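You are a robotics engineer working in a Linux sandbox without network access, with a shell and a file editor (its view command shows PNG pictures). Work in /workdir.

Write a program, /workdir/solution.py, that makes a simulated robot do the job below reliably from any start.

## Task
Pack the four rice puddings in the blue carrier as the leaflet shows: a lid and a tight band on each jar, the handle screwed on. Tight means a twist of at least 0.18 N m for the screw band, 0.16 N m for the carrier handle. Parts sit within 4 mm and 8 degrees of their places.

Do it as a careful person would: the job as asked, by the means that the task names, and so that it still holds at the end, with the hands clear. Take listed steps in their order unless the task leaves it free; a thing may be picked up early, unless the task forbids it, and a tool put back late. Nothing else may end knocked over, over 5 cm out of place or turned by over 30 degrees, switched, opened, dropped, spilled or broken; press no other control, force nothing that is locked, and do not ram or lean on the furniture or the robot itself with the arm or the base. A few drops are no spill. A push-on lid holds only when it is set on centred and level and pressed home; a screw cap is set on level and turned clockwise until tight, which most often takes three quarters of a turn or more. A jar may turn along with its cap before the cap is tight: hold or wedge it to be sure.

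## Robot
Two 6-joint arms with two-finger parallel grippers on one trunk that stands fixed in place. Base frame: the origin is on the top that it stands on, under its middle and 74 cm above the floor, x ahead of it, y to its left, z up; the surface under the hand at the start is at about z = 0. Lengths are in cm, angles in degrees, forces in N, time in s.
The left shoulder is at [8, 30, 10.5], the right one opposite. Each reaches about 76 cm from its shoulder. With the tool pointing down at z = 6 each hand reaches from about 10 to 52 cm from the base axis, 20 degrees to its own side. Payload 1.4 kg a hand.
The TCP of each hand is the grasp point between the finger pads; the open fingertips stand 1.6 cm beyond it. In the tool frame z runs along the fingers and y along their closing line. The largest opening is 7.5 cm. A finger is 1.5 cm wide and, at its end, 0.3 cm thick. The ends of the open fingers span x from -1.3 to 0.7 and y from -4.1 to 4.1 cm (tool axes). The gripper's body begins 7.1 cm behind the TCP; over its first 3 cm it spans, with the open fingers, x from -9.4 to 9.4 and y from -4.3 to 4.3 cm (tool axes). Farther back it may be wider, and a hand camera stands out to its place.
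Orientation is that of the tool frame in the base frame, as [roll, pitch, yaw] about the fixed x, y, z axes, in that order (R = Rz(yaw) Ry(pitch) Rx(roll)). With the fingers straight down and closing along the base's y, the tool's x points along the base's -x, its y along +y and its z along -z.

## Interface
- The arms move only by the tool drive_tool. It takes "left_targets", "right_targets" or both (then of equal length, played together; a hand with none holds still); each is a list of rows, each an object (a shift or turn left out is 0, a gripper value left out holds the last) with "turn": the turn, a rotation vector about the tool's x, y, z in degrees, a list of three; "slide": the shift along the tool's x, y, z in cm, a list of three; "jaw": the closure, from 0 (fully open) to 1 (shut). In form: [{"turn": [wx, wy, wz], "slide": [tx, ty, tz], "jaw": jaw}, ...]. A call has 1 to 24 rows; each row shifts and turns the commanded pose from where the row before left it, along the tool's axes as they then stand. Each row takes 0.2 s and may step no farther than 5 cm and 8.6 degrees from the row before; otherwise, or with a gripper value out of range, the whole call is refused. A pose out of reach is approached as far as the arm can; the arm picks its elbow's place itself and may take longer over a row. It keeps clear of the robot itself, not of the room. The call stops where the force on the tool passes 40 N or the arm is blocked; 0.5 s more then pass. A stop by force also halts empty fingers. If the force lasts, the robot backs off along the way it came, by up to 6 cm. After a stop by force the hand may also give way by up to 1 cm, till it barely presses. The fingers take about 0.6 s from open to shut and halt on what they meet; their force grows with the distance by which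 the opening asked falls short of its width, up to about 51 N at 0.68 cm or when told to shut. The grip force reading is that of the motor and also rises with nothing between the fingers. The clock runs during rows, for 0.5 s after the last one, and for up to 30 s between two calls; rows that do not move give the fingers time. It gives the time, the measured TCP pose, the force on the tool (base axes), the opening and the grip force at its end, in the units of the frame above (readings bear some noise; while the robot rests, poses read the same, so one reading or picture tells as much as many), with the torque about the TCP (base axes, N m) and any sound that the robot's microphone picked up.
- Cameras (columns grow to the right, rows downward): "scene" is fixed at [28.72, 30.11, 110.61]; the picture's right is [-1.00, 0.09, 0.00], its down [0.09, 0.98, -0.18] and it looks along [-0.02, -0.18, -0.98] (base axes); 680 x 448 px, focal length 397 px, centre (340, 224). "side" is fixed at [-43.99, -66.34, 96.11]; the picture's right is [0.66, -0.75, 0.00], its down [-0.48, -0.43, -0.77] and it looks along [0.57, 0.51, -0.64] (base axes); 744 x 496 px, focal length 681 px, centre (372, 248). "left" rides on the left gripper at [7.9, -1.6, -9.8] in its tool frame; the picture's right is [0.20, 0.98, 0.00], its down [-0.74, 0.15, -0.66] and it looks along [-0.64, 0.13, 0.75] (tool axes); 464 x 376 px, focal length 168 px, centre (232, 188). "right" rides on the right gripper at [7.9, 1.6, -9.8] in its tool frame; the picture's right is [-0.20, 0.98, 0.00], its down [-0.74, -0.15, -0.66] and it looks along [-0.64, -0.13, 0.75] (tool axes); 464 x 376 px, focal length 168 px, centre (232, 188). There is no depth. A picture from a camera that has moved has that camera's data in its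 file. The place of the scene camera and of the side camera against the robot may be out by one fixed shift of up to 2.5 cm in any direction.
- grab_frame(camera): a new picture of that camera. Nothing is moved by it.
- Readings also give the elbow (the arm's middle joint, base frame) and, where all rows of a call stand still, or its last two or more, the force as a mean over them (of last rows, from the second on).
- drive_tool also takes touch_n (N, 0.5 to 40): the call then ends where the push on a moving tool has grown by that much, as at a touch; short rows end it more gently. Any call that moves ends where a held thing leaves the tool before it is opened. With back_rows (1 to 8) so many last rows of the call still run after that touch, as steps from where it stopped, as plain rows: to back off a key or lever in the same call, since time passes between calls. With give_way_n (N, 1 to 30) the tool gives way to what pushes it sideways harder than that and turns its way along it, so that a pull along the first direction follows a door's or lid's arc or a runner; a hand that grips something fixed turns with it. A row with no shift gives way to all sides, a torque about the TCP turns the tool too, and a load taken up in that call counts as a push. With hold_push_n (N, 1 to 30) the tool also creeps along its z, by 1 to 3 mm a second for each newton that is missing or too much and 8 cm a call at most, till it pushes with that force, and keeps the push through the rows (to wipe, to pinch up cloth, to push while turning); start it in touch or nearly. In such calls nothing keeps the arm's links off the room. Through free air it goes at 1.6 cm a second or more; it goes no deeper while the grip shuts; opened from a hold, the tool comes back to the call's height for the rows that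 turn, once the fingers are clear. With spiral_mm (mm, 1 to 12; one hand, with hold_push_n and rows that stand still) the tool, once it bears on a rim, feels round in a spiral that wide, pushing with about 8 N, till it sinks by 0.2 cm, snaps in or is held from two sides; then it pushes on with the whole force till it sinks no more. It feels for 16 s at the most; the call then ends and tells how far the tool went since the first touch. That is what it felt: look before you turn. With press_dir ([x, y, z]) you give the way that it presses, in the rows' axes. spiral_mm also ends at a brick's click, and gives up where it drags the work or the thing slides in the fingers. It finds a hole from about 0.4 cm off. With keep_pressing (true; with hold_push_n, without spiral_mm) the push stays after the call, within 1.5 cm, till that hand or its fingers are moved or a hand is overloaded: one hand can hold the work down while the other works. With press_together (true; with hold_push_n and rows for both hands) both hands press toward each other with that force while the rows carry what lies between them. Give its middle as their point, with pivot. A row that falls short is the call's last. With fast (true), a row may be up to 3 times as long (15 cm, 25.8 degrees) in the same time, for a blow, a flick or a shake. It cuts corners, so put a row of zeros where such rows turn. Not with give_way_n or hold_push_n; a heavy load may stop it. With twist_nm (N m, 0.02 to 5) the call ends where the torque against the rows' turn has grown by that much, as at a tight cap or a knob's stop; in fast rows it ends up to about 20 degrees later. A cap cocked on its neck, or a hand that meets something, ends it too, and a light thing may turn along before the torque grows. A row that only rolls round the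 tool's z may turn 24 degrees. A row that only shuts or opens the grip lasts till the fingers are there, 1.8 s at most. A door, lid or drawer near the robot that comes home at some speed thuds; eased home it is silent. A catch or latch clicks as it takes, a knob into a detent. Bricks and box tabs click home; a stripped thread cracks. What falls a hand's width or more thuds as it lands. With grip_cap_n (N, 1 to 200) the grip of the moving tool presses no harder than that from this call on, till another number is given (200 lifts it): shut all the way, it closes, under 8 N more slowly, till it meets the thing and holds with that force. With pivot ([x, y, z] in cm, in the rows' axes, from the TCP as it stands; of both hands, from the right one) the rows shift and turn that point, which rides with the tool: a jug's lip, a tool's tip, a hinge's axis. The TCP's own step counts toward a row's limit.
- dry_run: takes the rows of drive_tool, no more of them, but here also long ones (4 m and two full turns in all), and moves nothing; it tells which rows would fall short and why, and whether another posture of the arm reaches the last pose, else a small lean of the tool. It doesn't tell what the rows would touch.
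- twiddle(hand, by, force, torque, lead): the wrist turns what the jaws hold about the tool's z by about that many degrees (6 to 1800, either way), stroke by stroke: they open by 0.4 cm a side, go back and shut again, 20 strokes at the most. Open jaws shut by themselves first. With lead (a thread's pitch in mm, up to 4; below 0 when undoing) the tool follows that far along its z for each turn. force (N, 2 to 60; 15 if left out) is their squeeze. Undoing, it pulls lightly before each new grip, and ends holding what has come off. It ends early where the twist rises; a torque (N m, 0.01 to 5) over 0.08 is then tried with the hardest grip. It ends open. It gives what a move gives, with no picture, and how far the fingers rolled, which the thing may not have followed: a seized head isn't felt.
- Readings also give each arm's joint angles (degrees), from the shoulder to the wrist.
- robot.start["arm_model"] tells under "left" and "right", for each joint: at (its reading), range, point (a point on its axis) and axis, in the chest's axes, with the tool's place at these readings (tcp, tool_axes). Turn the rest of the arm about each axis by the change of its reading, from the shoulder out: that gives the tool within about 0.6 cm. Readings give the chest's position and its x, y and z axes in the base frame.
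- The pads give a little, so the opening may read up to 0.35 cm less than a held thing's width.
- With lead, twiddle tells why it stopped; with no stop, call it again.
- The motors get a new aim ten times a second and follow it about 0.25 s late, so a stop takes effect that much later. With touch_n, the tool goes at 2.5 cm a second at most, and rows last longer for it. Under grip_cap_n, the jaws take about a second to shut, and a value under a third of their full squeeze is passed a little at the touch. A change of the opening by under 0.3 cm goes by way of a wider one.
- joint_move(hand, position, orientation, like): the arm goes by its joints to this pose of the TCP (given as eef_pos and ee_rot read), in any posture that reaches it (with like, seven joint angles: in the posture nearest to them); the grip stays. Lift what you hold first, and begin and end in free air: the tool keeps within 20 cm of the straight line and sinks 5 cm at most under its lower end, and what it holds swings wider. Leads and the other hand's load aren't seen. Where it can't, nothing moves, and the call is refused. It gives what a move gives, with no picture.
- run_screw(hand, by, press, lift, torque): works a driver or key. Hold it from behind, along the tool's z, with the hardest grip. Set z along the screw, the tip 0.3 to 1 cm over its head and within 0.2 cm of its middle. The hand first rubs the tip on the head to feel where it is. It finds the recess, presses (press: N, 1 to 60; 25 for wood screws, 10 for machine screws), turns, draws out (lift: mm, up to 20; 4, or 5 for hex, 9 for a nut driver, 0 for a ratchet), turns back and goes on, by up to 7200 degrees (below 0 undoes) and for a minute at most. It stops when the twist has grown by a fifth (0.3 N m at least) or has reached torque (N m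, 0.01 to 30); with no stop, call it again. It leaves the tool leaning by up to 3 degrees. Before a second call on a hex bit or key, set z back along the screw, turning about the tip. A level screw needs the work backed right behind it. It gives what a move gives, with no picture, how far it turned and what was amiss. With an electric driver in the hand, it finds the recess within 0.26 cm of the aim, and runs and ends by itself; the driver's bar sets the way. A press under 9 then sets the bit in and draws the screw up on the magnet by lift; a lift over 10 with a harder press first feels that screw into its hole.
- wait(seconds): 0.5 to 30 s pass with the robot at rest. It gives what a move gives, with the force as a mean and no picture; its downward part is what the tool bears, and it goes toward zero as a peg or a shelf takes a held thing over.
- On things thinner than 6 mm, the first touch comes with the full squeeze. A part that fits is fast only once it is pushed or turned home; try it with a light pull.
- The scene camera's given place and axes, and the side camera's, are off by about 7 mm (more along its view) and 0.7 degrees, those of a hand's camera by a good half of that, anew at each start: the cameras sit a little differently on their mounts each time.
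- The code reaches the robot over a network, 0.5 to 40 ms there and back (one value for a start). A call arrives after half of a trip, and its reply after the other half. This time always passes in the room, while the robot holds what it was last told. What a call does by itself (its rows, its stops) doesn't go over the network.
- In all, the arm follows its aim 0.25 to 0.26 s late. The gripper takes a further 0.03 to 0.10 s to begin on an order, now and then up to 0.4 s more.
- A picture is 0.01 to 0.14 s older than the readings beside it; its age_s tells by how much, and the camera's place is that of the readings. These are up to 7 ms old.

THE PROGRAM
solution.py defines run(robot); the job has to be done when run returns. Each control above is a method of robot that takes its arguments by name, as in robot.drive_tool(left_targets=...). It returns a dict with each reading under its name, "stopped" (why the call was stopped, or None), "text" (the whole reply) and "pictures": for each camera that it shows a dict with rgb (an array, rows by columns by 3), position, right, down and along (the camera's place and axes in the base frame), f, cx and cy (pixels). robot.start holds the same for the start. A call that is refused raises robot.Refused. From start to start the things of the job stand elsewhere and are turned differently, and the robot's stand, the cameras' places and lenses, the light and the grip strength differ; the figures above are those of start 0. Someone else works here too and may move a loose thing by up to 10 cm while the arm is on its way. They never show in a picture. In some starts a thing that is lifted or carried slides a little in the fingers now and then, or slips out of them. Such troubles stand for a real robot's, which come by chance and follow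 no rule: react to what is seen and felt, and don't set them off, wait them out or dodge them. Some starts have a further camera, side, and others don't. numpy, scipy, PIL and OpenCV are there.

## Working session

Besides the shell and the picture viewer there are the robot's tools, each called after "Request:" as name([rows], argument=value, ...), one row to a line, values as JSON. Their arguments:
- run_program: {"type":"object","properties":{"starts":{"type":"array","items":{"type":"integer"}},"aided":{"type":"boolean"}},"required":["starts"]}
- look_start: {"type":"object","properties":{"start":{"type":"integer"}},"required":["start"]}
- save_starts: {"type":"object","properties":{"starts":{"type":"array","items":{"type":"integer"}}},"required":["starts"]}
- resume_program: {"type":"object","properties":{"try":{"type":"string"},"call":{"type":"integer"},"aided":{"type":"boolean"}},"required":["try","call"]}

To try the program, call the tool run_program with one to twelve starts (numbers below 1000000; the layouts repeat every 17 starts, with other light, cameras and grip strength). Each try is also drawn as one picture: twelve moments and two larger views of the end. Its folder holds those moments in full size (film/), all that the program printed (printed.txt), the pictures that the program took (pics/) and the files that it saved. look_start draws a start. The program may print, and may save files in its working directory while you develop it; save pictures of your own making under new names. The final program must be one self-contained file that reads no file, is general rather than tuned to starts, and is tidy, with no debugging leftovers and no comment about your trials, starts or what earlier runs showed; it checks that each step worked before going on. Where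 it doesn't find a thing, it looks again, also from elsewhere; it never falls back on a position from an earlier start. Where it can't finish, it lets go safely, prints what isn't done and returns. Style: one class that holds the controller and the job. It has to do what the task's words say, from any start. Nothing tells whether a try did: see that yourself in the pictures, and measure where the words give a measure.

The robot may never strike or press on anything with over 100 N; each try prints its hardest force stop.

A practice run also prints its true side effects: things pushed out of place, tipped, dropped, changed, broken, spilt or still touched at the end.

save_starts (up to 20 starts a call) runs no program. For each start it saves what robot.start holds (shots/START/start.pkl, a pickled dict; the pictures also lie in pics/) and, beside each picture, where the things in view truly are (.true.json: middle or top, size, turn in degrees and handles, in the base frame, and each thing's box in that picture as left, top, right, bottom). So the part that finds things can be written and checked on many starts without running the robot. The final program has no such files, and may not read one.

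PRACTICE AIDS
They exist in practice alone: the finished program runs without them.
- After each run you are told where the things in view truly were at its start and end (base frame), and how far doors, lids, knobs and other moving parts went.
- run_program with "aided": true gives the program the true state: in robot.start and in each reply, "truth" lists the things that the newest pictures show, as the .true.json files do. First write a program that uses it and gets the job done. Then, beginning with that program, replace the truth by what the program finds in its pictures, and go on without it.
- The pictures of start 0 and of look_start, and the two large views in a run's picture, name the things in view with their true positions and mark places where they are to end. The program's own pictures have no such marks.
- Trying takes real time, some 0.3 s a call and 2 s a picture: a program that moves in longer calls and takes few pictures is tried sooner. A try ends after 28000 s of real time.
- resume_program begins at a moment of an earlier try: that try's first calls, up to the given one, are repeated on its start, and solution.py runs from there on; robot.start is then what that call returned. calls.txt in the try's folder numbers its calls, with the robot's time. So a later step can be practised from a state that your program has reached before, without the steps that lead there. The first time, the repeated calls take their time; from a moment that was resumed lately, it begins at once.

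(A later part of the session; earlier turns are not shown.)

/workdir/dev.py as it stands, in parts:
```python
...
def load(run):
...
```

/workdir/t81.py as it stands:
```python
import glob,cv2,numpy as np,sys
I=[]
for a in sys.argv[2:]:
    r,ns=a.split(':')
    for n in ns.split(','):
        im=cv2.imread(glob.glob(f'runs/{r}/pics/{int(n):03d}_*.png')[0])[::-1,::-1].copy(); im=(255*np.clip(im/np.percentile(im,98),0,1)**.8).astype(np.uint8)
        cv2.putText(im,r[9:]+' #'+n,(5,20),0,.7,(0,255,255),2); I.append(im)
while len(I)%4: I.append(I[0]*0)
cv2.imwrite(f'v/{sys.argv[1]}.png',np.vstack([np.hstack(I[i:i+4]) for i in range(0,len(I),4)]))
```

View /workdir/v/ends038.png

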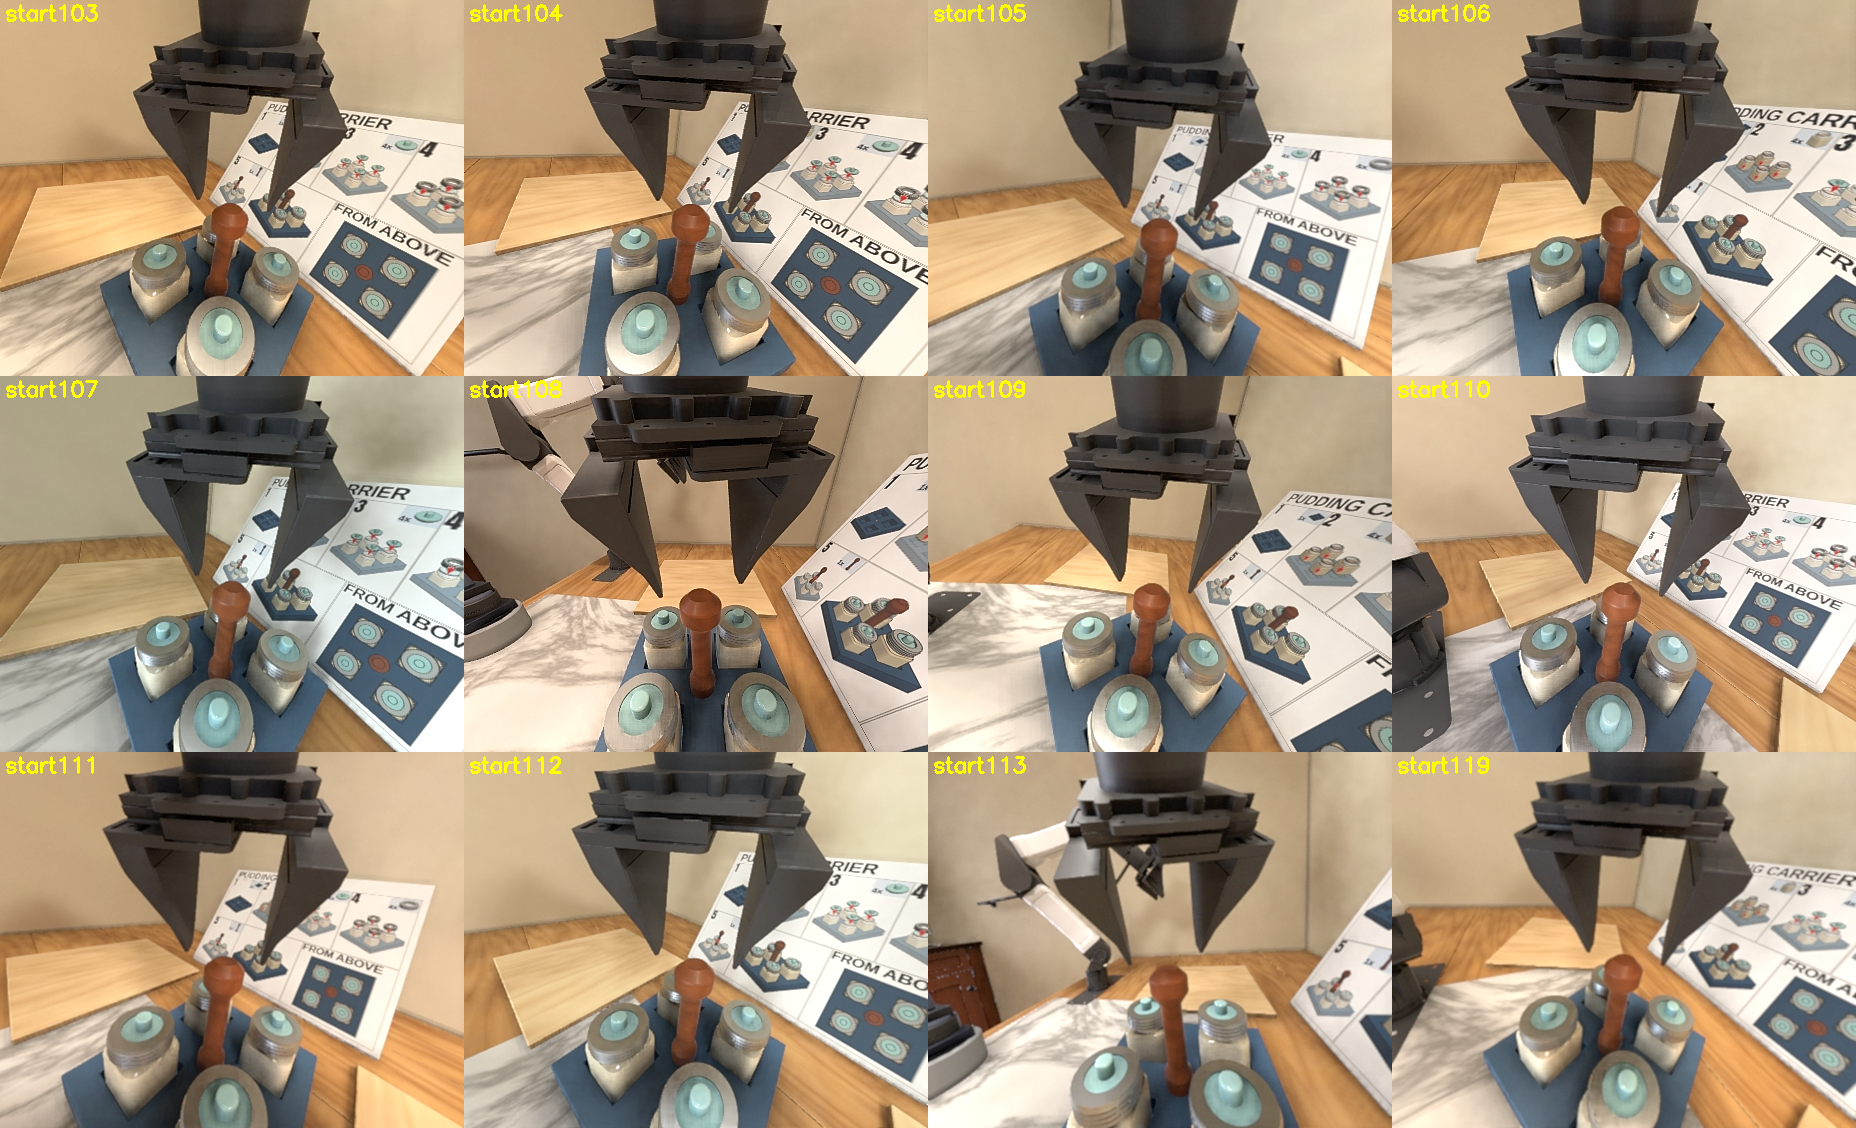

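```bash
cd /workdir && ls runs/038_start112/pics/*.png | sed 's/.*\///' | awk -F_ '$1>215 && $1<385' | tr '\n' ' '; echo; ls runs/038_start107/pics/*.png | sed 's/.*\///' | awk -F_ '$1>135 && $1<170' | tr '\n' ' '; echo;  ls runs/038_start110/pics/*.png | sed 's/.*\///' | awk -F_ '$1>135 && $1<170' | tr '\n' ' '
```

```text
222_right.png 226_right.png 229_right.png 232_right.png 241_right.png 245_right.png 249_right.png 255_left.png 263_left.png 264_right.png 266_left.png 267_right.png 269_left.png 270_right.png 272_left.png 273_right.png 276_left.png 277_right.png 279_left.png 280_right.png 282_left.png 283_right.png 285_left.png 286_right.png 288_left.png 289_right.png 291_left.png 292_right.png 294_left.png 295_right.png 306_left.png 307_right.png 309_left.png 310_right.png 312_left.png 313_right.png 316_left.png 317_right.png 319_left.png 320_right.png 322_left.png 323_right.png 325_left.png 326_right.png 328_left.png 329_right.png 331_left.png 332_right.png 334_left.png 335_right.png 337_left.png 338_right.png 355_right.png 365_left.png 366_right.png 368_left.png 369_right.png 372_left.png 373_right.png 375_left.png 376_right.png 378_left.png 379_right.png 381_left.png 382_right.png 384_left.png 
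141_left.png 144_left.png 154_left.png 163_left.png 167_left.png 
140_left.png 149_left.png 153_left.png 163_left.png 
```

```bash
cd /workdir && python t81.py sb038 038_start112:255,355,397,401 038_start107:144,154,163,167 038_start110:149,153,163 2>&1 || (ls runs/038_start112/pics/*.png | sed 's/.*\///' | awk -F_ '$1>385 && $1<425' | tr '\n' ' '); sed -n 253,305p runs/038_start112/calls.txt | tr '\n' ';'; head -3 runs/038_start112/calls.txt
```

```text
Traceback (most recent call last):
  File "/workdir/t81.py", line 6, in <module>
    im=cv2.imread(glob.glob(f'runs/{r}/pics/{int(n):03d}_*.png')[0])[::-1,::-1].copy(); im=(255*np.clip(im/np.percentile(im,98),0,1)**.8).astype(np.uint8)
                  ~~~~~~~~~~~~~~~~~~~~~~~~~~~~~~~~~~~~~~~~~~~~~~^^^
IndexError: list index out of range
387_left.png 388_right.png 390_left.png 391_right.png 393_left.png 394_right.png 397_left.png 398_right.png 402_right.png 410_right.png 414_right.png 419_right.png 253 332.7 s grab_frame;254 332.7 s grab_frame;255 335.8 s drive_tool;256 335.9 s grab_frame;257 335.9 s grab_frame;258 338.6 s drive_tool;259 338.6 s grab_frame;260 338.7 s grab_frame;261 343.4 s drive_tool;262 343.4 s grab_frame;263 343.5 s grab_frame;264 363.0 s drive_tool;265 363.1 s dry_run;266 365.8 s drive_tool;267 368.9 s drive_tool;268 369.0 s dry_run;269 371.3 s drive_tool;270 372.5 s drive_tool;271 376.4 s drive_tool;272 376.4 s grab_frame;273 376.4 s grab_frame;274 378.4 s drive_tool;275 378.4 s grab_frame;276 378.4 s grab_frame;277 381.0 s drive_tool;278 381.0 s grab_frame;279 381.0 s grab_frame;280 384.0 s drive_tool;281 384.0 s grab_frame;282 384.0 s grab_frame;283 386.7 s drive_tool;284 386.8 s grab_frame;285 386.8 s grab_frame;286 388.7 s drive_tool;287 388.8 s grab_frame;288 388.8 s grab_frame;289 390.7 s drive_tool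;290 390.7 s grab_frame;291 390.8 s grab_frame;292 393.3 s drive_tool;293 393.3 s grab_frame;294 393.4 s grab_frame;295 396.3 s drive_tool;296 396.3 s grab_frame;297 396.3 s grab_frame;298 399.1 s drive_tool;299 399.1 s grab_frame;300 399.1 s grab_frame;301 403.9 s drive_tool;302 403.9 s grab_frame;303 403.9 s grab_frame;304 422.2 s drive_tool;305 422.3 s dry_run;1 1.6 s drive_tool
2 4.7 s drive_tool
3 4.7 s grab_frame
```

View /workdir/v/sb038.png

```text
The path /workdir/v/sb038.png does not exist. Please provide a valid path.
```

```bash
cd /workdir && python t81.py sb038 038_start112:255,355,402,410 038_start107:144,154,163,167 038_start110:149,153,163 2>&1; python - <<'E'
import json,glob
for n in (255,355,402):
    p=json.load(open(glob.glob(f'/workdir/runs/038_start112/pics/{n}_*.json')[0])); print(n,p['position'],p['along'])
E
sed -n 222,232p runs/038_start112/calls.txt | tr '\n' ';'; sed -n 304,330p runs/038_start112/calls.txt | tr '\n' ';'
```

```text
255 [13.64, -12.4, 11.82] [0.3645, -0.9072, -0.2098]
355 [13.82, -28.48, 20.68] [0.072, -0.1491, -0.9862]
402 [13.78, -27.92, 20.08] [0.0472, -0.1898, -0.9807]
222 298.9 s drive_tool;223 298.9 s dry_run;224 303.7 s drive_tool;225 303.7 s grab_frame;226 305.3 s drive_tool;227 305.3 s dry_run;228 309.8 s drive_tool;229 311.0 s drive_tool;230 312.1 s drive_tool;231 315.8 s drive_tool;232 315.9 s grab_frame;304 422.2 s drive_tool;305 422.3 s dry_run;306 422.3 s dry_run;307 422.3 s dry_run;308 422.4 s dry_run;309 422.4 s dry_run;310 422.4 s dry_run;311 423.0 s dry_run;312 423.0 s dry_run;313 423.0 s dry_run;314 423.1 s dry_run;315 423.1 s dry_run;316 423.1 s dry_run;317 423.8 s dry_run;318 426.7 s drive_tool;319 426.7 s grab_frame;320 426.8 s dry_run;321 429.2 s drive_tool;322 430.5 s drive_tool;323 431.4 s drive_tool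;324 433.0 s drive_tool;325 433.0 s dry_run;326 435.7 s drive_tool;327 436.9 s drive_tool;328 441.0 s drive_tool;329 441.0 s grab_frame;330 441.1 s grab_frame;
```

View /workdir/v/sb038.png

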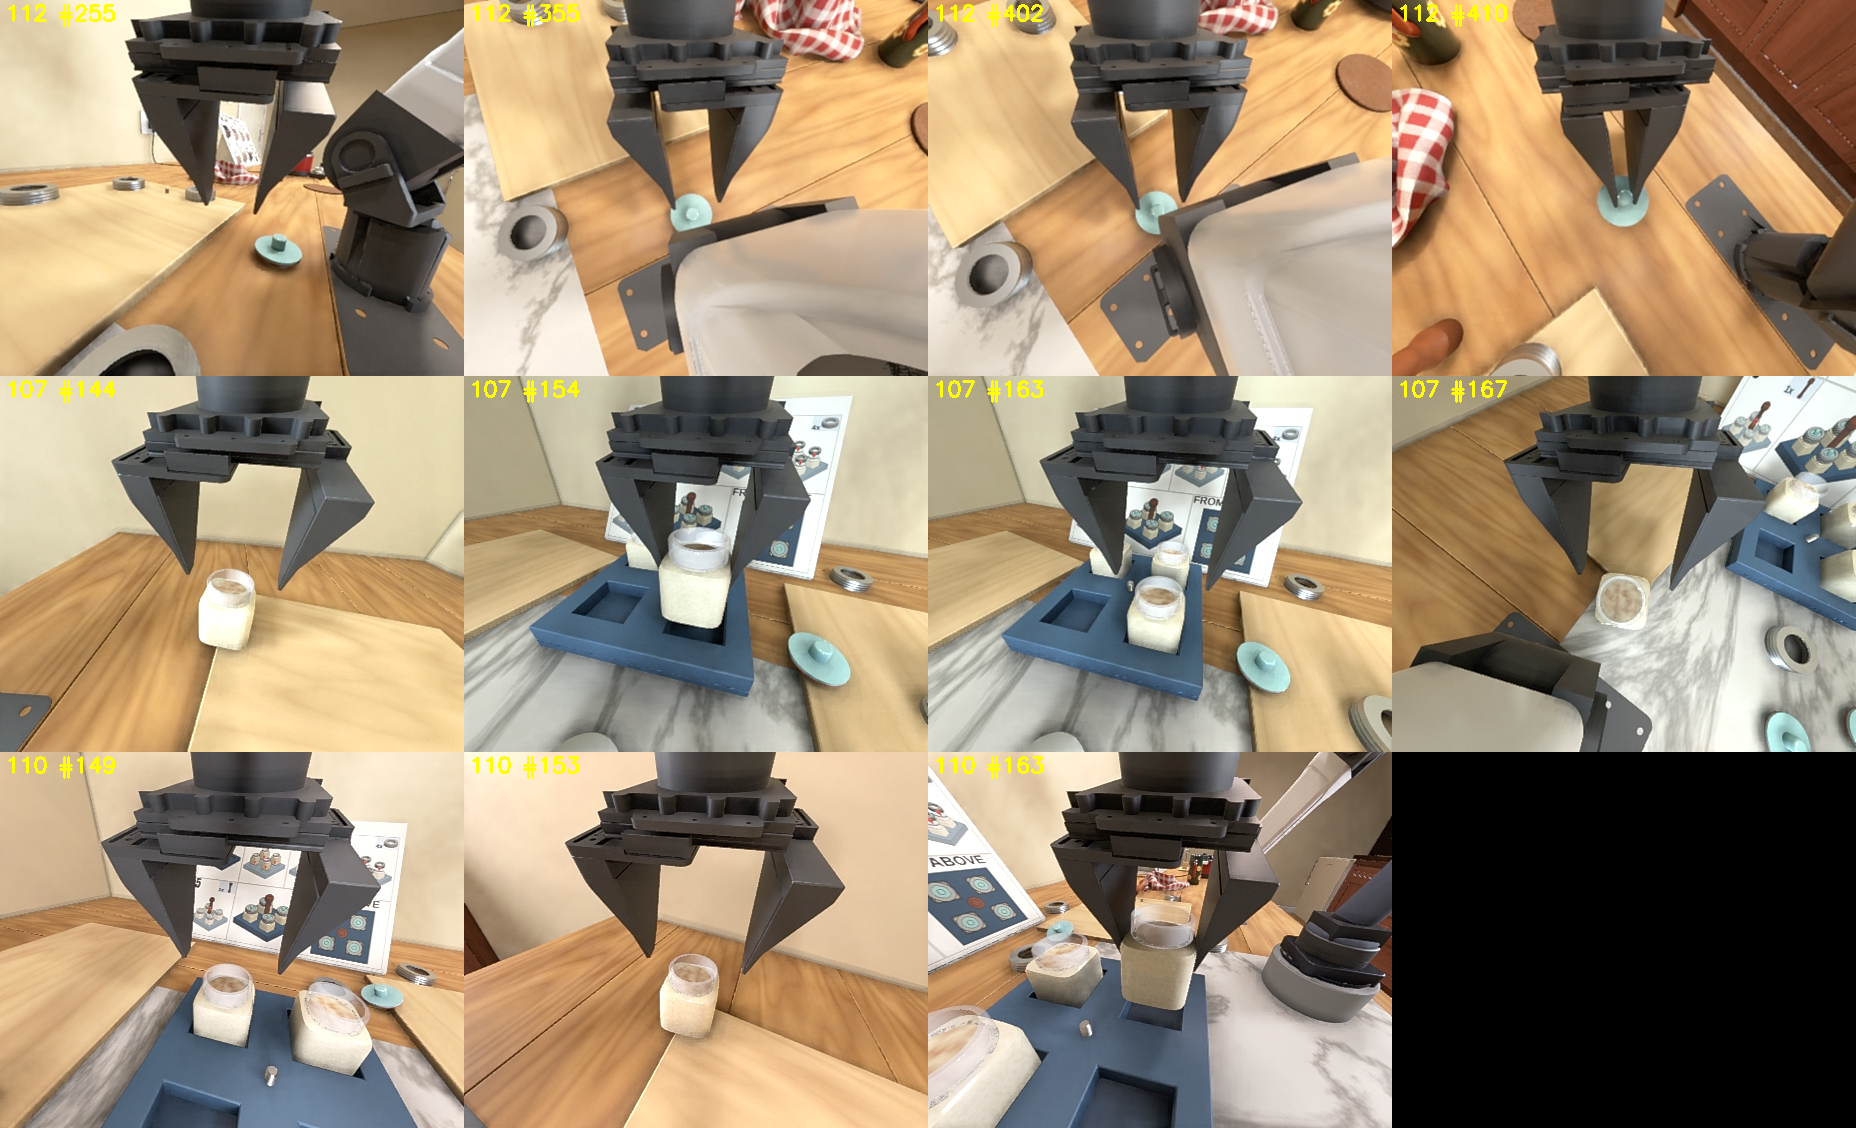

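Request:
run_program(starts=[114,115,116,117,118,136,144,149,151,152,153,160])

```text
start 114: the program ran to its end; ended at 872 s after 529 calls; force stops 0; side effects: none; picture: runs/039_start114/film.png
truly, at the start (base frame, cm): jar carrier middle [39.7, 4.6, 2.0], turned -175.0 degrees; pudding jar middle [26.3, 27.4, 4.3], turned -24.0 degrees; pudding jar lid middle [31.2, -10.2, 1.1], turned 6.0 degrees; pudding jar middle [28.1, 45.1, 4.3], turned -90.0 degrees; pudding jar lid middle [15.6, 4.6, 1.1], turned 122.0 degrees; pudding jar middle [40.6, 36.2, 4.3], turned -53.0 degrees; pudding jar lid middle [16.3, -15.3, 1.1], turned -138.0 degrees; pudding jar middle [45.1, 47.1, 3.9], turned -119.0 degrees; pudding jar lid middle [28.5, -35.9, 2.1], turned -99.0 degrees; screw band middle [34.5, -26.6, 1.8], turned 91.0 degrees; screw band middle [44.2, -40.8, 1.4], turned -146.0 degrees; screw band middle [19.6, -5.7, 0.8], turned 53.0 degrees; screw band middle [41.3, -18.1, 1.8], turned 13.0 degrees; carrier handle middle [36.0, -43.7, 6.1], turned 32.0 degrees; pudding board middle [36.5, 32.2, 0.5], turned -91.0 degrees; lid board middle [35.5, -26.0, 1.0], turned -90.0 degrees
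truly, at the end (base frame, cm): jar carrier middle [39.7, 4.6, 2.0], turned -175.0 degrees; pudding jar middle [34.7, 8.8, 4.3], turned -84.0 degrees; pudding jar lid middle [35.6, -0.5, 8.1], turned 17.0 degrees; pudding jar middle [35.6, -0.4, 4.3], turned -84.0 degrees; pudding jar lid middle [34.7, 8.7, 8.1], turned 149.0 degrees; pudding jar middle [43.9, 9.7, 4.3], turned -84.0 degrees; pudding jar lid middle [44.0, 9.6, 8.1], turned -86.0 degrees; pudding jar middle [44.7, 0.5, 4.3], turned -174.0 degrees; pudding jar lid middle [44.7, 0.5, 8.1], turned -37.0 degrees; screw band middle [34.7, 8.8, 7.4], turned 30.0 degrees; screw band middle [44.7, 0.5, 7.4], turned -176.0 degrees; screw band middle [43.9, 9.7, 7.4], turned 3.0 degrees; screw band middle [35.6, -0.4, 7.4], turned -49.0 degrees; carrier handle middle [39.7, 4.6, 8.9], turned 104.0 degrees; pudding board middle [36.5, 32.2, 0.5], turned -91.0 degrees; napkin middle [34.5, -57.9, 2.1], its own corners [[37.2, -50.3, 0.1], [42.2, -58.4, 0.1], [32.9, -69.1, 0.1], [26.0, -62.7, 0.1]], 27% lying open

start 115: the program ran to its end; ended at 838 s after 501 calls; force stops 0; side effects: none; picture: runs/039_start115/film.png
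truly, at the start (base frame, cm): jar carrier middle [35.4, -8.1, 2.0], turned -91.0 degrees; pudding jar middle [31.6, 10.0, 4.3], turned 1.0 degrees; pudding jar lid middle [34.5, -53.1, 1.1], turned 2.0 degrees; pudding jar middle [52.1, 20.0, 3.8], turned 77.0 degrees; pudding jar lid middle [17.5, -31.1, 1.1], turned -20.0 degrees; pudding jar middle [41.1, 6.7, 3.9], turned -55.0 degrees; pudding jar lid middle [46.9, -27.6, 2.1], turned -128.0 degrees; pudding jar middle [20.2, 6.1, 3.3], turned -17.0 degrees; pudding jar lid middle [21.1, -19.4, 1.1], turned 171.0 degrees; screw band middle [48.8, -42.0, 1.8], turned 93.0 degrees; screw band middle [35.0, -27.0, 1.8], turned -154.0 degrees; screw band middle [32.0, -36.0, 1.8], turned 90.0 degrees; screw band middle [20.4, -43.6, 1.5], turned -69.0 degrees; carrier handle middle [41.9, -34.7, 7.1], turned -87.0 degrees; pudding board middle [35.5, 22.0, 0.5], turned -90.0 degrees; napkin middle [34.5, -67.9, 2.1], its own corners [[37.2, -60.3, 0.1], [42.2, -68.4, 0.1], [32.9, -79.1, 0.1], [26.0, -72.7, 0.1]], 27% lying open
truly, at the end (base frame, cm): jar carrier middle [35.4, -8.1, 2.0], turned -91.0 degrees; pudding jar middle [40.0, -3.5, 4.3], turned -2.0 degrees; pudding jar lid middle [39.8, -12.6, 8.1], turned 77.0 degrees; pudding jar middle [39.8, -12.7, 4.3], turned 0.0 degrees; pudding jar lid middle [40.0, -3.5, 8.1], turned 57.0 degrees; pudding jar middle [30.7, -12.6, 4.3], turned -92.0 degrees; pudding jar lid middle [30.8, -3.4, 8.1], turned -80.0 degrees; pudding jar middle [30.9, -3.4, 4.3], turned -90.0 degrees; pudding jar lid middle [30.6, -12.7, 8.1], turned -170.0 degrees; screw band middle [40.0, -3.5, 7.4], turned -46.0 degrees; screw band middle [30.7, -12.6, 7.4], turned 167.0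 degrees; screw band middle [30.9, -3.4, 7.4], turned 51.0 degrees; screw band middle [39.8, -12.7, 7.4], turned -136.0 degrees; carrier handle middle [35.4, -8.1, 8.9], turned -37.0 degrees; lid board middle [35.5, -36.0, 1.0], turned -90.0 degrees; pudding board middle [35.5, 22.0, 0.5], turned -90.0 degrees

start 116: the program ran to its end; ended at 922 s after 557 calls; force stops 0; side effects: none; picture: runs/039_start116/film.png
truly, at the start (base frame, cm): jar carrier middle [35.5, -7.0, 2.0], turned -90.0 degrees; pudding jar middle [33.7, 37.6, 3.8], turned -20.0 degrees; pudding jar lid middle [16.6, -34.8, 1.1], turned -115.0 degrees; pudding jar middle [51.9, 29.5, 3.8], turned -84.0 degrees; pudding jar lid middle [27.3, -21.7, 1.7], turned -145.0 degrees; pudding jar middle [27.6, 7.3, 3.9], turned -137.0 degrees; pudding jar lid middle [36.7, -21.1, 1.3], turned -77.0 degrees; pudding jar middle [25.8, 17.5, 4.3], turned 146.0 degrees; pudding jar lid middle [49.5, -5.5, 1.1], turned -97.0 degrees; screw band middle [49.2, -42.4, 1.8], turned -36.0 degrees; screw band middle [25.9, -46.6, 1.8], turned 11.0 degrees; screw band middle [19.3, -7.9, 0.8], turned -107.0 degrees; screw band middle [39.0, -42.9, 1.8], turned 21.0 degrees; carrier handle middle [52.6, -32.6, 6.1], turned -146.0 degrees; pudding board middle [35.1, 21.9, 0.5], turned -94.0 degrees; napkin middle [34.5, -67.9, 2.1], its own corners [[37.2, -60.3, 0.1], [42.2, -68.4, 0.1], [32.9, -79.1, 0.1], [26.0, -72.7, 0.1]], 27% lying open
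truly, at the end (base frame, cm): jar carrier middle [35.5, -7.0, 2.0], turned -90.0 degrees; pudding jar middle [30.9, -2.4, 4.3], turned -89.0 degrees; pudding jar lid middle [30.8, -2.5, 8.1], turned 66.0 degrees; pudding jar middle [40.1, -11.6, 4.3], turned -179.0 degrees; pudding jar lid middle [40.0, -11.5, 8.1], turned -173.0 degrees; pudding jar middle [30.8, -11.6, 4.3], turned -180.0 degrees; pudding jar lid middle [30.8, -11.6, 8.1], turned -89.0 degrees; pudding jar middle [40.0, -2.4, 4.3], turned -180.0 degrees; pudding jar lid middle [40.1, -2.5, 8.1], turned -101.0 degrees; screw band middle [30.9, -2.4, 7.4], turned -51.0 degrees; screw band middle [30.8, -11.6, 7.4], turned -26.0 degrees; screw band middle [40.0, -2.4, 7.4], turned 178.0 degrees; screw band middle [40.1, -11.6, 7.4], turned -37.0 degrees; carrier handle middle [35.5, -7.0, 8.9], turned -100.0 degrees; lid board middle [35.5, -36.0, 1.0], turned -90.0 degrees; pudding board middle [35.1, 21.9, 0.5], turned -94.0 degrees
Looking again: the fingers missed the lid.

start 117: the program ran to its end; ended at 853 s after 534 calls; force stops 0; side effects: none; picture: runs/039_start117/film.png
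truly, at the start (base frame, cm): jar carrier middle [36.5, 15.9, 2.0], turned -98.0 degrees; pudding jar middle [29.4, 47.5, 4.3], turned -142.0 degrees; pudding jar lid middle [29.4, -23.1, 2.1], turned -157.0 degrees; pudding jar middle [50.9, 41.4, 4.0], turned -92.0 degrees; pudding jar lid middle [31.3, -0.9, 1.3], turned -142.0 degrees; pudding jar middle [16.6, 23.4, 3.3], turned -148.0 degrees; pudding jar lid middle [19.4, -0.3, 1.1], turned 13.0 degrees; pudding jar middle [35.7, 33.6, 4.3], turned 17.0 degrees; pudding jar lid middle [19.1, 15.8, 1.1], turned -2.0 degrees; screw band middle [32.2, -33.9, 0.8], turned -175.0 degrees; screw band middle [18.7, -22.1, 0.8], turned -91.0 degrees; screw band middle [16.0, -9.1, 0.8], turned 121.0 degrees; screw band middle [44.9, -23.8, 1.8], turned 70.0 degrees; carrier handle middle [36.6, -9.6, 7.1], turned -108.0 degrees; pudding board middle [35.5, 42.0, 0.5], turned -90.0 degrees; lid board middle [35.5, -16.0, 1.0], turned -90.0 degrees
truly, at the end (base frame, cm): jar carrier middle [36.5, 15.9, 2.0], turned -98.0 degrees; pudding jar middle [40.4, 10.7, 4.3], turned 172.0 degrees; pudding jar lid middle [40.3, 10.7, 8.1], turned -103.0 degrees; pudding jar middle [32.7, 21.1, 4.3], turned -97.0 degrees; pudding jar lid middle [32.6, 21.1, 8.1], turned -124.0 degrees; pudding jar middle [31.3, 12.0, 4.3], turned 173.0 degrees; pudding jar lid middle [31.3, 12.0, 8.1], turned 50.0 degrees; pudding jar middle [41.7, 19.8, 4.3], turned -8.0 degrees; pudding jar lid middle [41.7, 19.8, 8.1], turned -1.0 degrees; screw band middle [41.7, 19.8, 7.4], turned -150.0 degrees; screw band middle [32.7, 21.1, 7.4], turned -71.0 degrees; screw band middle [31.3, 12.0, 7.4], turned 60.0 degrees; screw band middle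 [40.4, 10.7, 7.4], turned 16.0 degrees; carrier handle middle [36.5, 15.9, 8.9], turned -76.0 degrees; pudding board middle [35.5, 42.0, 0.5], turned -90.0 degrees; napkin middle [34.5, -47.9, 2.1], its own corners [[37.2, -40.3, 0.1], [42.2, -48.4, 0.1], [32.9, -59.1, 0.1], [26.0, -52.7, 0.1]], 27% lying open

start 118: the program ran to its end; ended at 839 s after 507 calls; force stops 0; side effects: none; picture: runs/039_start118/film.png
truly, at the start (base frame, cm): jar carrier middle [19.7, 0.6, 2.0], turned -176.0 degrees; pudding jar middle [45.3, 29.2, 4.3], turned 137.0 degrees; pudding jar lid middle [43.5, -13.8, 2.1], turned -84.0 degrees; pudding jar middle [19.7, 22.7, 3.8], turned -105.0 degrees; pudding jar lid middle [47.9, 14.9, 1.1], turned -76.0 degrees; pudding jar middle [31.9, 33.0, 4.3], turned 38.0 degrees; pudding jar lid middle [17.5, -22.5, 1.1], turned 140.0 degrees; pudding jar middle [38.9, 43.5, 4.3], turned 125.0 degrees; pudding jar lid middle [33.2, -17.7, 2.1], turned -146.0 degrees; screw band middle [54.4, -24.1, 0.8], turned 78.0 degrees; screw band middle [33.2, -42.9, 0.8], turned -129.0 degrees; screw band middle [28.1, -27.6, 1.8], turned 45.0 degrees; screw band middle [42.7, -33.2, 1.8], turned -16.0 degrees; carrier handle middle [35.4, -30.1, 7.1], turned 0.0 degrees; pudding board middle [36.3, 35.2, 0.5], turned -91.0 degrees; lid board middle [35.5, -26.0, 1.0], turned -90.0 degrees
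truly, at the end (base frame, cm): jar carrier middle [19.7, 0.6, 2.0], turned -176.0 degrees; pudding jar middle [23.9, 5.4, 4.3], turned 95.0 degrees; pudding jar lid middle [23.9, 5.4, 8.1], turned -49.0 degrees; pudding jar middle [14.8, 4.9, 4.3], turned -86.0 degrees; pudding jar lid middle [15.4, -4.3, 8.1], turned -126.0 degrees; pudding jar middle [15.3, -4.3, 4.3], turned -85.0 degrees; pudding jar lid middle [24.5, -3.7, 8.1], turned -157.0 degrees; pudding jar middle [24.5, -3.7, 4.3], turned 5.0 degrees; pudding jar lid middle [14.8, 4.9, 8.1], turned -95.0 degrees; screw band middle [14.8, 4.9, 7.4], turned 45.0 degrees; screw band middle [15.3, -4.3, 7.4], turned -99.0 degrees; screw band middle [23.9, 5.4, 7.4], turned 26.0 degrees; screw band middle [24.5, -3.7, 7.4], turned -74.0 degrees; carrier handle middle [19.7, 0.6, 8.9], turned 72.0 degrees; pudding board middle [36.3, 35.2, 0.5], turned -91.0 degrees; napkin middle [34.5, -57.9, 2.1], its own corners [[37.2, -50.3, 0.1], [42.2, -58.4, 0.1], [32.9, -69.1, 0.1], [26.0, -62.7, 0.1]], 27% lying open

start 136: the program ran to its end; ended at 936 s after 596 calls; force stops 0; side effects: none; picture: runs/039_start136/film.png
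truly, at the start (base frame, cm): jar carrier middle [30.3, 11.9, 2.0], turned 25.0 degrees; pudding jar middle [21.5, 51.1, 4.3], turned 44.0 degrees; pudding jar lid middle [45.8, -11.0, 2.1], turned 97.0 degrees; pudding jar middle [41.8, 41.2, 4.3], turned 89.0 degrees; pudding jar lid middle [43.7, -23.9, 2.1], turned 23.0 degrees; pudding jar middle [32.7, 53.4, 4.3], turned 130.0 degrees; pudding jar lid middle [48.0, 9.4, 1.1], turned 31.0 degrees; pudding jar middle [38.8, 31.4, 4.3], turned 103.0 degrees; pudding jar lid middle [20.6, -6.1, 1.8], turned -106.0 degrees; screw band middle [35.2, -6.1, 1.8], turned 111.0 degrees; screw band middle [53.9, -14.0, 0.8], turned -3.0 degrees; screw band middle [29.4, -23.3, 1.8], turned -87.0 degrees; screw band middle [16.1, -20.0, 0.8], turned 177.0 degrees; carrier handle middle [36.1, -38.2, 1.7], turned 2.0 degrees; pudding board middle [33.4, 43.4, 0.5], turned -112.0 degrees; lid board middle [35.5, -16.0, 1.0], turned -90.0 degrees
truly, at the end (base frame, cm): jar carrier middle [30.3, 11.7, 2.0], turned 24.0 degrees; pudding jar middle [32.6, 17.7, 4.3], turned -66.0 degrees; pudding jar lid middle [24.2, 14.0, 8.1], turned 138.0 degrees; pudding jar middle [24.2, 14.0, 4.3], turned 26.0 degrees; pudding jar lid middle [27.9, 5.7, 8.1], turned 68.0 degrees; pudding jar middle [36.4, 9.5, 4.3], turned 25.0 degrees; pudding jar lid middle [36.4, 9.5, 8.1], turned 42.0 degrees; pudding jar middle [28.0, 5.6, 4.3], turned 25.0 degrees; pudding jar lid middle [32.6, 17.8, 8.1], turned -38.0 degrees; screw band middle [28.0, 5.6, 7.4], turned 47.0 degrees; screw band middle [24.2, 14.0, 7.4], turned -56.0 degrees; screw band middle [36.4, 9.5, 7.4], turned -133.0 degrees; screw band middle [32.6, 17.7, 7.4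], turned -178.0 degrees; carrier handle middle [30.3, 11.7, 8.9], turned -173.0 degrees; napkin middle [34.4, -48.1, 2.0], its own corners [[37.2, -39.9, 0.1], [42.2, -48.4, 0.1], [32.9, -59.1, 0.1], [26.0, -52.5, 0.1]], 26% lying open; pudding board middle [33.4, 43.4, 0.5], turned -112.0 degrees
Looking again: the handle has slipped out.

start 144: the program ran to its end; ended at 1087 s after 659 calls; force stops 0; side effects: none; picture: runs/039_start144/film.png
truly, at the start (base frame, cm): jar carrier middle [22.8, 13.6, 2.0], turned 91.0 degrees; pudding jar middle [14.4, 32.9, 3.9], turned 106.0 degrees; pudding jar lid middle [35.5, -22.7, 2.1], turned 115.0 degrees; pudding jar middle [30.8, 33.6, 4.3], turned 148.0 degrees; pudding jar lid middle [42.6, -28.3, 2.1], turned -111.0 degrees; pudding jar middle [16.8, 52.9, 4.3], turned 101.0 degrees; pudding jar lid middle [38.3, -2.0, 1.7], turned 0.0 degrees; pudding jar middle [39.0, 22.4, 3.3], turned 144.0 degrees; pudding jar lid middle [29.6, -13.7, 2.1], turned 169.0 degrees; screw band middle [48.6, -13.5, 0.8], turned -19.0 degrees; screw band middle [37.5, 4.5, 0.8], turned 12.0 degrees; screw band middle [22.4, -30.6, 1.4], turned -180.0 degrees; screw band middle [11.6, -8.1, 0.8], turned 153.0 degrees; carrier handle middle [35.3, -37.6, 1.7], turned -180.0 degrees; pudding board middle [30.5, 42.0, 0.5], turned -90.0 degrees; lid board middle [30.5, -16.0, 1.0], turned -90.0 degrees
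truly, at the end (base frame, cm): jar carrier middle [22.8, 13.7, 2.0], turned 91.0 degrees; pudding jar middle [18.1, 18.2, 4.3], turned -178.0 degrees; pudding jar lid middle [27.4, 9.2, 8.1], turned 162.0 degrees; pudding jar middle [27.3, 18.4, 4.3], turned -178.0 degrees; pudding jar lid middle [18.3, 8.9, 8.1], turned -30.0 degrees; pudding jar middle [27.4, 9.2, 4.3], turned 1.0 degrees; pudding jar lid middle [18.1, 18.2, 8.1], turned 60.0 degrees; pudding jar middle [18.3, 9.0, 4.3], turned 93.0 degrees; pudding jar lid middle [27.3, 18.4, 8.1], turned -163.0 degrees; screw band middle [18.1, 18.2, 7.4], turned -67.0 degrees; screw band middle [27.3, 18.4, 7.4], turned -53.0 degrees; screw band middle [18.3, 9.0, 7.4], turned -172.0 degrees; screw band middle [27.4, 9.2, 7.4], turned -145.0 degrees; carrier handle middle [22.8, 13.7, 8.9], turned 49.0 degrees; napkin middle [29.5, -48.1, 1.9], its own corners [[32.5, -40.0, 0.1], [37.3, -48.4, 0.1], [27.9, -59.1, 0.1], [21.0, -52.7, 0.1]], 27% lying open; pudding board middle [30.5, 42.0, 0.5], turned -90.0 degrees
Looking again: the band is not where it was.

start 149: the program ran to its end; ended at 897 s after 512 calls; force stops 0; side effects: none; picture: runs/039_start149/film.png
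truly, at the start (base frame, cm): jar carrier middle [35.4, -8.1, 2.0], turned -91.0 degrees; pudding jar middle [31.6, 10.0, 4.3], turned 1.0 degrees; pudding jar lid middle [34.5, -53.1, 1.1], turned 2.0 degrees; pudding jar middle [52.1, 20.0, 3.8], turned 77.0 degrees; pudding jar lid middle [17.5, -31.1, 1.1], turned -20.0 degrees; pudding jar middle [41.1, 6.7, 3.9], turned -55.0 degrees; pudding jar lid middle [46.9, -27.6, 2.1], turned -128.0 degrees; pudding jar middle [20.2, 6.1, 3.3], turned -17.0 degrees; pudding jar lid middle [21.1, -19.4, 1.1], turned 171.0 degrees; screw band middle [48.8, -42.0, 1.8], turned 93.0 degrees; screw band middle [35.0, -27.0, 1.8], turned -154.0 degrees; screw band middle [32.0, -36.0, 1.8], turned 90.0 degrees; screw band middle [20.4, -43.6, 1.5], turned -69.0 degrees; carrier handle middle [41.9, -34.7, 7.1], turned -87.0 degrees; pudding board middle [35.5, 22.0, 0.5], turned -90.0 degrees; napkin middle [34.5, -67.9, 2.1], its own corners [[37.2, -60.3, 0.1], [42.2, -68.4, 0.1], [32.9, -79.1, 0.1], [26.0, -72.7, 0.1]], 27% lying open
truly, at the end (base frame, cm): jar carrier middle [35.4, -8.1, 2.0], turned -91.0 degrees; pudding jar middle [30.8, -3.4, 4.3], turned -89.0 degrees; pudding jar lid middle [39.9, -12.7, 8.1], turned 68.0 degrees; pudding jar middle [39.9, -12.8, 4.3], turned 0.0 degrees; pudding jar lid middle [40.1, -3.6, 8.1], turned 75.0 degrees; pudding jar middle [30.7, -12.6, 4.3], turned -90.0 degrees; pudding jar lid middle [30.8, -3.4, 8.1], turned -78.0 degrees; pudding jar middle [40.1, -3.6, 4.3], turned 2.0 degrees; pudding jar lid middle [30.6, -12.6, 8.1], turned -166.0 degrees; screw band middle [39.9, -12.8, 7.4], turned 16.0 degrees; screw band middle [30.7, -12.6, 7.4], turned 154.0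 degrees; screw band middle [40.1, -3.6, 7.4], turned 50.0 degrees; screw band middle [30.8, -3.4, 7.4], turned -119.0 degrees; carrier handle middle [35.4, -8.1, 8.9], turned -26.0 degrees; lid board middle [35.5, -36.0, 1.0], turned -90.0 degrees; pudding board middle [35.5, 22.0, 0.5], turned -90.0 degrees

start 151: the program ran to its end; ended at 867 s after 540 calls; force stops 0; side effects: none; picture: runs/039_start151/film.png
truly, at the start (base frame, cm): jar carrier middle [36.5, 15.9, 2.0], turned -98.0 degrees; pudding jar middle [29.4, 47.5, 4.3], turned -142.0 degrees; pudding jar lid middle [29.4, -23.1, 2.1], turned -157.0 degrees; pudding jar middle [50.9, 41.4, 4.0], turned -92.0 degrees; pudding jar lid middle [31.3, -0.9, 1.3], turned -142.0 degrees; pudding jar middle [16.6, 23.4, 3.3], turned -148.0 degrees; pudding jar lid middle [19.4, -0.3, 1.1], turned 13.0 degrees; pudding jar middle [35.7, 33.6, 4.3], turned 17.0 degrees; pudding jar lid middle [19.1, 15.8, 1.1], turned -2.0 degrees; screw band middle [32.2, -33.9, 0.8], turned -175.0 degrees; screw band middle [18.7, -22.1, 0.8], turned -91.0 degrees; screw band middle [16.0, -9.1, 0.8], turned 121.0 degrees; screw band middle [44.9, -23.8, 1.8], turned 70.0 degrees; carrier handle middle [36.6, -9.6, 7.1], turned -108.0 degrees; pudding board middle [35.5, 42.0, 0.5], turned -90.0 degrees; lid board middle [35.5, -16.0, 1.0], turned -90.0 degrees
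truly, at the end (base frame, cm): jar carrier middle [36.6, 15.9, 2.0], turned -99.0 degrees; pudding jar middle [40.5, 10.7, 4.3], turned 172.0 degrees; pudding jar lid middle [40.5, 10.7, 8.1], turned -105.0 degrees; pudding jar middle [32.7, 21.1, 4.3], turned -98.0 degrees; pudding jar lid middle [31.4, 12.0, 8.1], turned -133.0 degrees; pudding jar middle [31.4, 12.0, 4.3], turned 172.0 degrees; pudding jar lid middle [32.7, 21.1, 8.1], turned 53.0 degrees; pudding jar middle [41.8, 19.7, 4.3], turned -7.0 degrees; pudding jar lid middle [41.8, 19.6, 8.1], turned -3.0 degrees; screw band middle [40.5, 10.7, 7.4], turned 167.0 degrees; screw band middle [32.7, 21.1, 7.4], turned -91.0 degrees; screw band middle [31.4, 12.0, 7.4], turned 63.0 degrees; screw band middle [41.8, 19.7, 7.4], turned 52.0 degrees; carrier handle middle [36.6, 15.9, 8.9], turned -69.0 degrees; pudding board middle [35.5, 42.0, 0.5], turned -90.0 degrees; napkin middle [34.5, -47.9, 2.1], its own corners [[37.2, -40.3, 0.1], [42.2, -48.4, 0.1], [32.9, -59.1, 0.1], [26.0, -52.7, 0.1]], 27% lying open

start 152: the program ran to its end; ended at 1038 s after 623 calls; force stops 0; side effects: none; picture: runs/039_start152/film.png
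truly, at the start (base frame, cm): jar carrier middle [19.7, 0.6, 2.0], turned -176.0 degrees; pudding jar middle [45.3, 29.2, 4.3], turned 137.0 degrees; pudding jar lid middle [43.5, -13.8, 2.1], turned -84.0 degrees; pudding jar middle [19.7, 22.7, 3.8], turned -105.0 degrees; pudding jar lid middle [47.9, 14.9, 1.1], turned -76.0 degrees; pudding jar middle [31.9, 33.0, 4.3], turned 38.0 degrees; pudding jar lid middle [17.5, -22.5, 1.1], turned 140.0 degrees; pudding jar middle [38.9, 43.5, 4.3], turned 125.0 degrees; pudding jar lid middle [33.2, -17.7, 2.1], turned -146.0 degrees; screw band middle [54.4, -24.1, 0.8], turned 78.0 degrees; screw band middle [33.2, -42.9, 0.8], turned -129.0 degrees; screw band middle [28.1, -27.6, 1.8], turned 45.0 degrees; screw band middle [42.7, -33.2, 1.8], turned -16.0 degrees; carrier handle middle [35.4, -30.1, 7.1], turned 0.0 degrees; pudding board middle [36.3, 35.2, 0.5], turned -91.0 degrees; lid board middle [35.5, -26.0, 1.0], turned -90.0 degrees
truly, at the end (base frame, cm): jar carrier middle [19.7, 0.6, 2.0], turned -176.0 degrees; pudding jar middle [23.9, 5.4, 4.3], turned 94.0 degrees; pudding jar lid middle [23.9, 5.4, 8.1], turned -56.0 degrees; pudding jar middle [14.8, 4.9, 4.3], turned -86.0 degrees; pudding jar lid middle [24.5, -3.7, 8.1], turned -125.0 degrees; pudding jar middle [15.4, -4.4, 4.3], turned -87.0 degrees; pudding jar lid middle [15.3, -4.3, 8.1], turned -142.0 degrees; pudding jar middle [24.5, -3.7, 4.3], turned 5.0 degrees; pudding jar lid middle [14.9, 4.9, 8.1], turned -101.0 degrees; screw band middle [14.8, 4.9, 7.4], turned 43.0 degrees; screw band middle [23.9, 5.4, 7.4], turned 150.0 degrees; screw band middle [15.4, -4.4, 7.4], turned 42.0 degrees; screw band middle [24.5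, -3.7, 7.4], turned -71.0 degrees; carrier handle middle [19.7, 0.6, 8.9], turned 69.0 degrees; pudding board middle [36.3, 35.2, 0.5], turned -91.0 degrees; napkin middle [34.5, -57.9, 2.1], its own corners [[37.2, -50.3, 0.1], [42.2, -58.4, 0.1], [32.9, -69.1, 0.1], [26.0, -62.7, 0.1]], 27% lying open
Looking again: the jar has slipped out.

start 153: the program ran to its end; ended at 931 s after 567 calls; force stops 0; side effects: none; picture: runs/039_start153/film.png
truly, at the start (base frame, cm): jar carrier middle [30.3, 11.9, 2.0], turned 25.0 degrees; pudding jar middle [21.5, 51.1, 4.3], turned 44.0 degrees; pudding jar lid middle [45.8, -11.0, 2.1], turned 97.0 degrees; pudding jar middle [41.8, 41.2, 4.3], turned 89.0 degrees; pudding jar lid middle [43.7, -23.9, 2.1], turned 23.0 degrees; pudding jar middle [32.7, 53.4, 4.3], turned 130.0 degrees; pudding jar lid middle [48.0, 9.4, 1.1], turned 31.0 degrees; pudding jar middle [38.8, 31.4, 4.3], turned 103.0 degrees; pudding jar lid middle [20.6, -6.1, 1.8], turned -106.0 degrees; screw band middle [35.2, -6.1, 1.8], turned 111.0 degrees; screw band middle [53.9, -14.0, 0.8], turned -3.0 degrees; screw band middle [29.4, -23.3, 1.8], turned -87.0 degrees; screw band middle [16.1, -20.0, 0.8], turned 177.0 degrees; carrier handle middle [36.1, -38.2, 1.7], turned 2.0 degrees; pudding board middle [33.4, 43.4, 0.5], turned -112.0 degrees; lid board middle [35.5, -16.0, 1.0], turned -90.0 degrees
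truly, at the end (base frame, cm): jar carrier middle [30.3, 11.8, 2.0], turned 25.0 degrees; pudding jar middle [32.6, 17.9, 4.3], turned -63.0 degrees; pudding jar lid middle [24.2, 14.2, 8.1], turned 147.0 degrees; pudding jar middle [24.2, 14.1, 4.3], turned 26.0 degrees; pudding jar lid middle [28.0, 5.7, 8.1], turned 65.0 degrees; pudding jar middle [36.4, 9.6, 4.3], turned 26.0 degrees; pudding jar lid middle [36.4, 9.5, 8.1], turned 37.0 degrees; pudding jar middle [28.0, 5.7, 4.3], turned 24.0 degrees; pudding jar lid middle [32.6, 18.0, 8.1], turned -39.0 degrees; screw band middle [28.0, 5.7, 7.4], turned 46.0 degrees; screw band middle [24.2, 14.1, 7.4], turned -49.0 degrees; screw band middle [36.4, 9.6, 7.4], turned 162.0 degrees; screw band middle [32.6, 17.9, 7.4], turned -163.0 degrees; carrier handle middle [30.3, 11.8, 8.9], turned 179.0 degrees; napkin middle [34.4, -48.1, 2.0], its own corners [[37.2, -39.9, 0.1], [42.2, -48.4, 0.1], [32.9, -59.1, 0.1], [26.0, -52.5, 0.1]], 26% lying open; pudding board middle [33.4, 43.4, 0.5], turned -112.0 degrees

start 160: the program ran to its end; ended at 859 s after 516 calls; force stops 0; side effects: none; picture: runs/039_start160/film.png
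truly, at the start (base frame, cm): jar carrier middle [38.2, 21.4, 2.0], turned -62.0 degrees; pudding jar middle [22.8, 64.6, 4.3], turned 39.0 degrees; pudding jar lid middle [34.8, -21.4, 1.1], turned 101.0 degrees; pudding jar middle [21.0, 50.7, 4.3], turned 118.0 degrees; pudding jar lid middle [47.9, -11.1, 2.1], turned 71.0 degrees; pudding jar middle [37.2, 49.7, 4.3], turned 32.0 degrees; pudding jar lid middle [20.9, 19.5, 1.1], turned 27.0 degrees; pudding jar middle [15.7, 43.4, 3.8], turned -25.0 degrees; pudding jar lid middle [42.7, -20.0, 1.7], turned -128.0 degrees; screw band middle [26.9, -18.9, 1.8], turned 168.0 degrees; screw band middle [16.5, -3.9, 0.8], turned 110.0 degrees; screw band middle [20.5, 10.9, 0.8], turned -110.0 degrees; screw band middle [19.1, -13.4, 1.3], turned -95.0 degrees; carrier handle middle [37.6, -10.9, 7.1], turned 5.0 degrees; napkin middle [34.5, -37.9, 2.1], its own corners [[37.2, -30.3, 0.1], [42.2, -38.4, 0.1], [32.9, -49.1, 0.1], [26.0, -42.7, 0.1]], 27% lying open; pudding carrier leaflet middle [62.9, 20.7, 13.3], turned -91.0 degrees
truly, at the end (base frame, cm): jar carrier middle [38.3, 21.4, 2.0], turned -62.0 degrees; pudding jar middle [40.1, 27.6, 4.3], turned 29.0 degrees; pudding jar lid middle [32.0, 23.2, 8.1], turned 144.0 degrees; pudding jar middle [36.4, 15.1, 4.3], turned 30.0 degrees; pudding jar lid middle [44.5, 19.5, 8.1], turned 96.0 degrees; pudding jar middle [44.5, 19.5, 4.3], turned 28.0 degrees; pudding jar lid middle [40.1, 27.6, 8.1], turned 42.0 degrees; pudding jar middle [32.1, 23.3, 4.3], turned -152.0 degrees; pudding jar lid middle [36.4, 15.0, 8.1], turned -84.0 degrees; screw band middle [36.4, 15.1, 7.4], turned 95.0 degrees; screw band middle [44.5, 19.5, 7.4], turned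 64.0 degrees; screw band middle [32.1, 23.3, 7.4], turned -174.0 degrees; screw band middle [40.1, 27.6, 7.4], turned -175.0 degrees; carrier handle middle [38.3, 21.4, 8.9], turned 52.0 degrees; daisy pitcher middle [22.5, -49.8, 6.0], turned -90.0 degrees; napkin middle [34.5, -37.9, 2.1], its own corners [[37.2, -30.3, 0.1], [42.2, -38.4, 0.1], [32.9, -49.1, 0.1], [26.0, -42.7, 0.1]], 27% lying open
```

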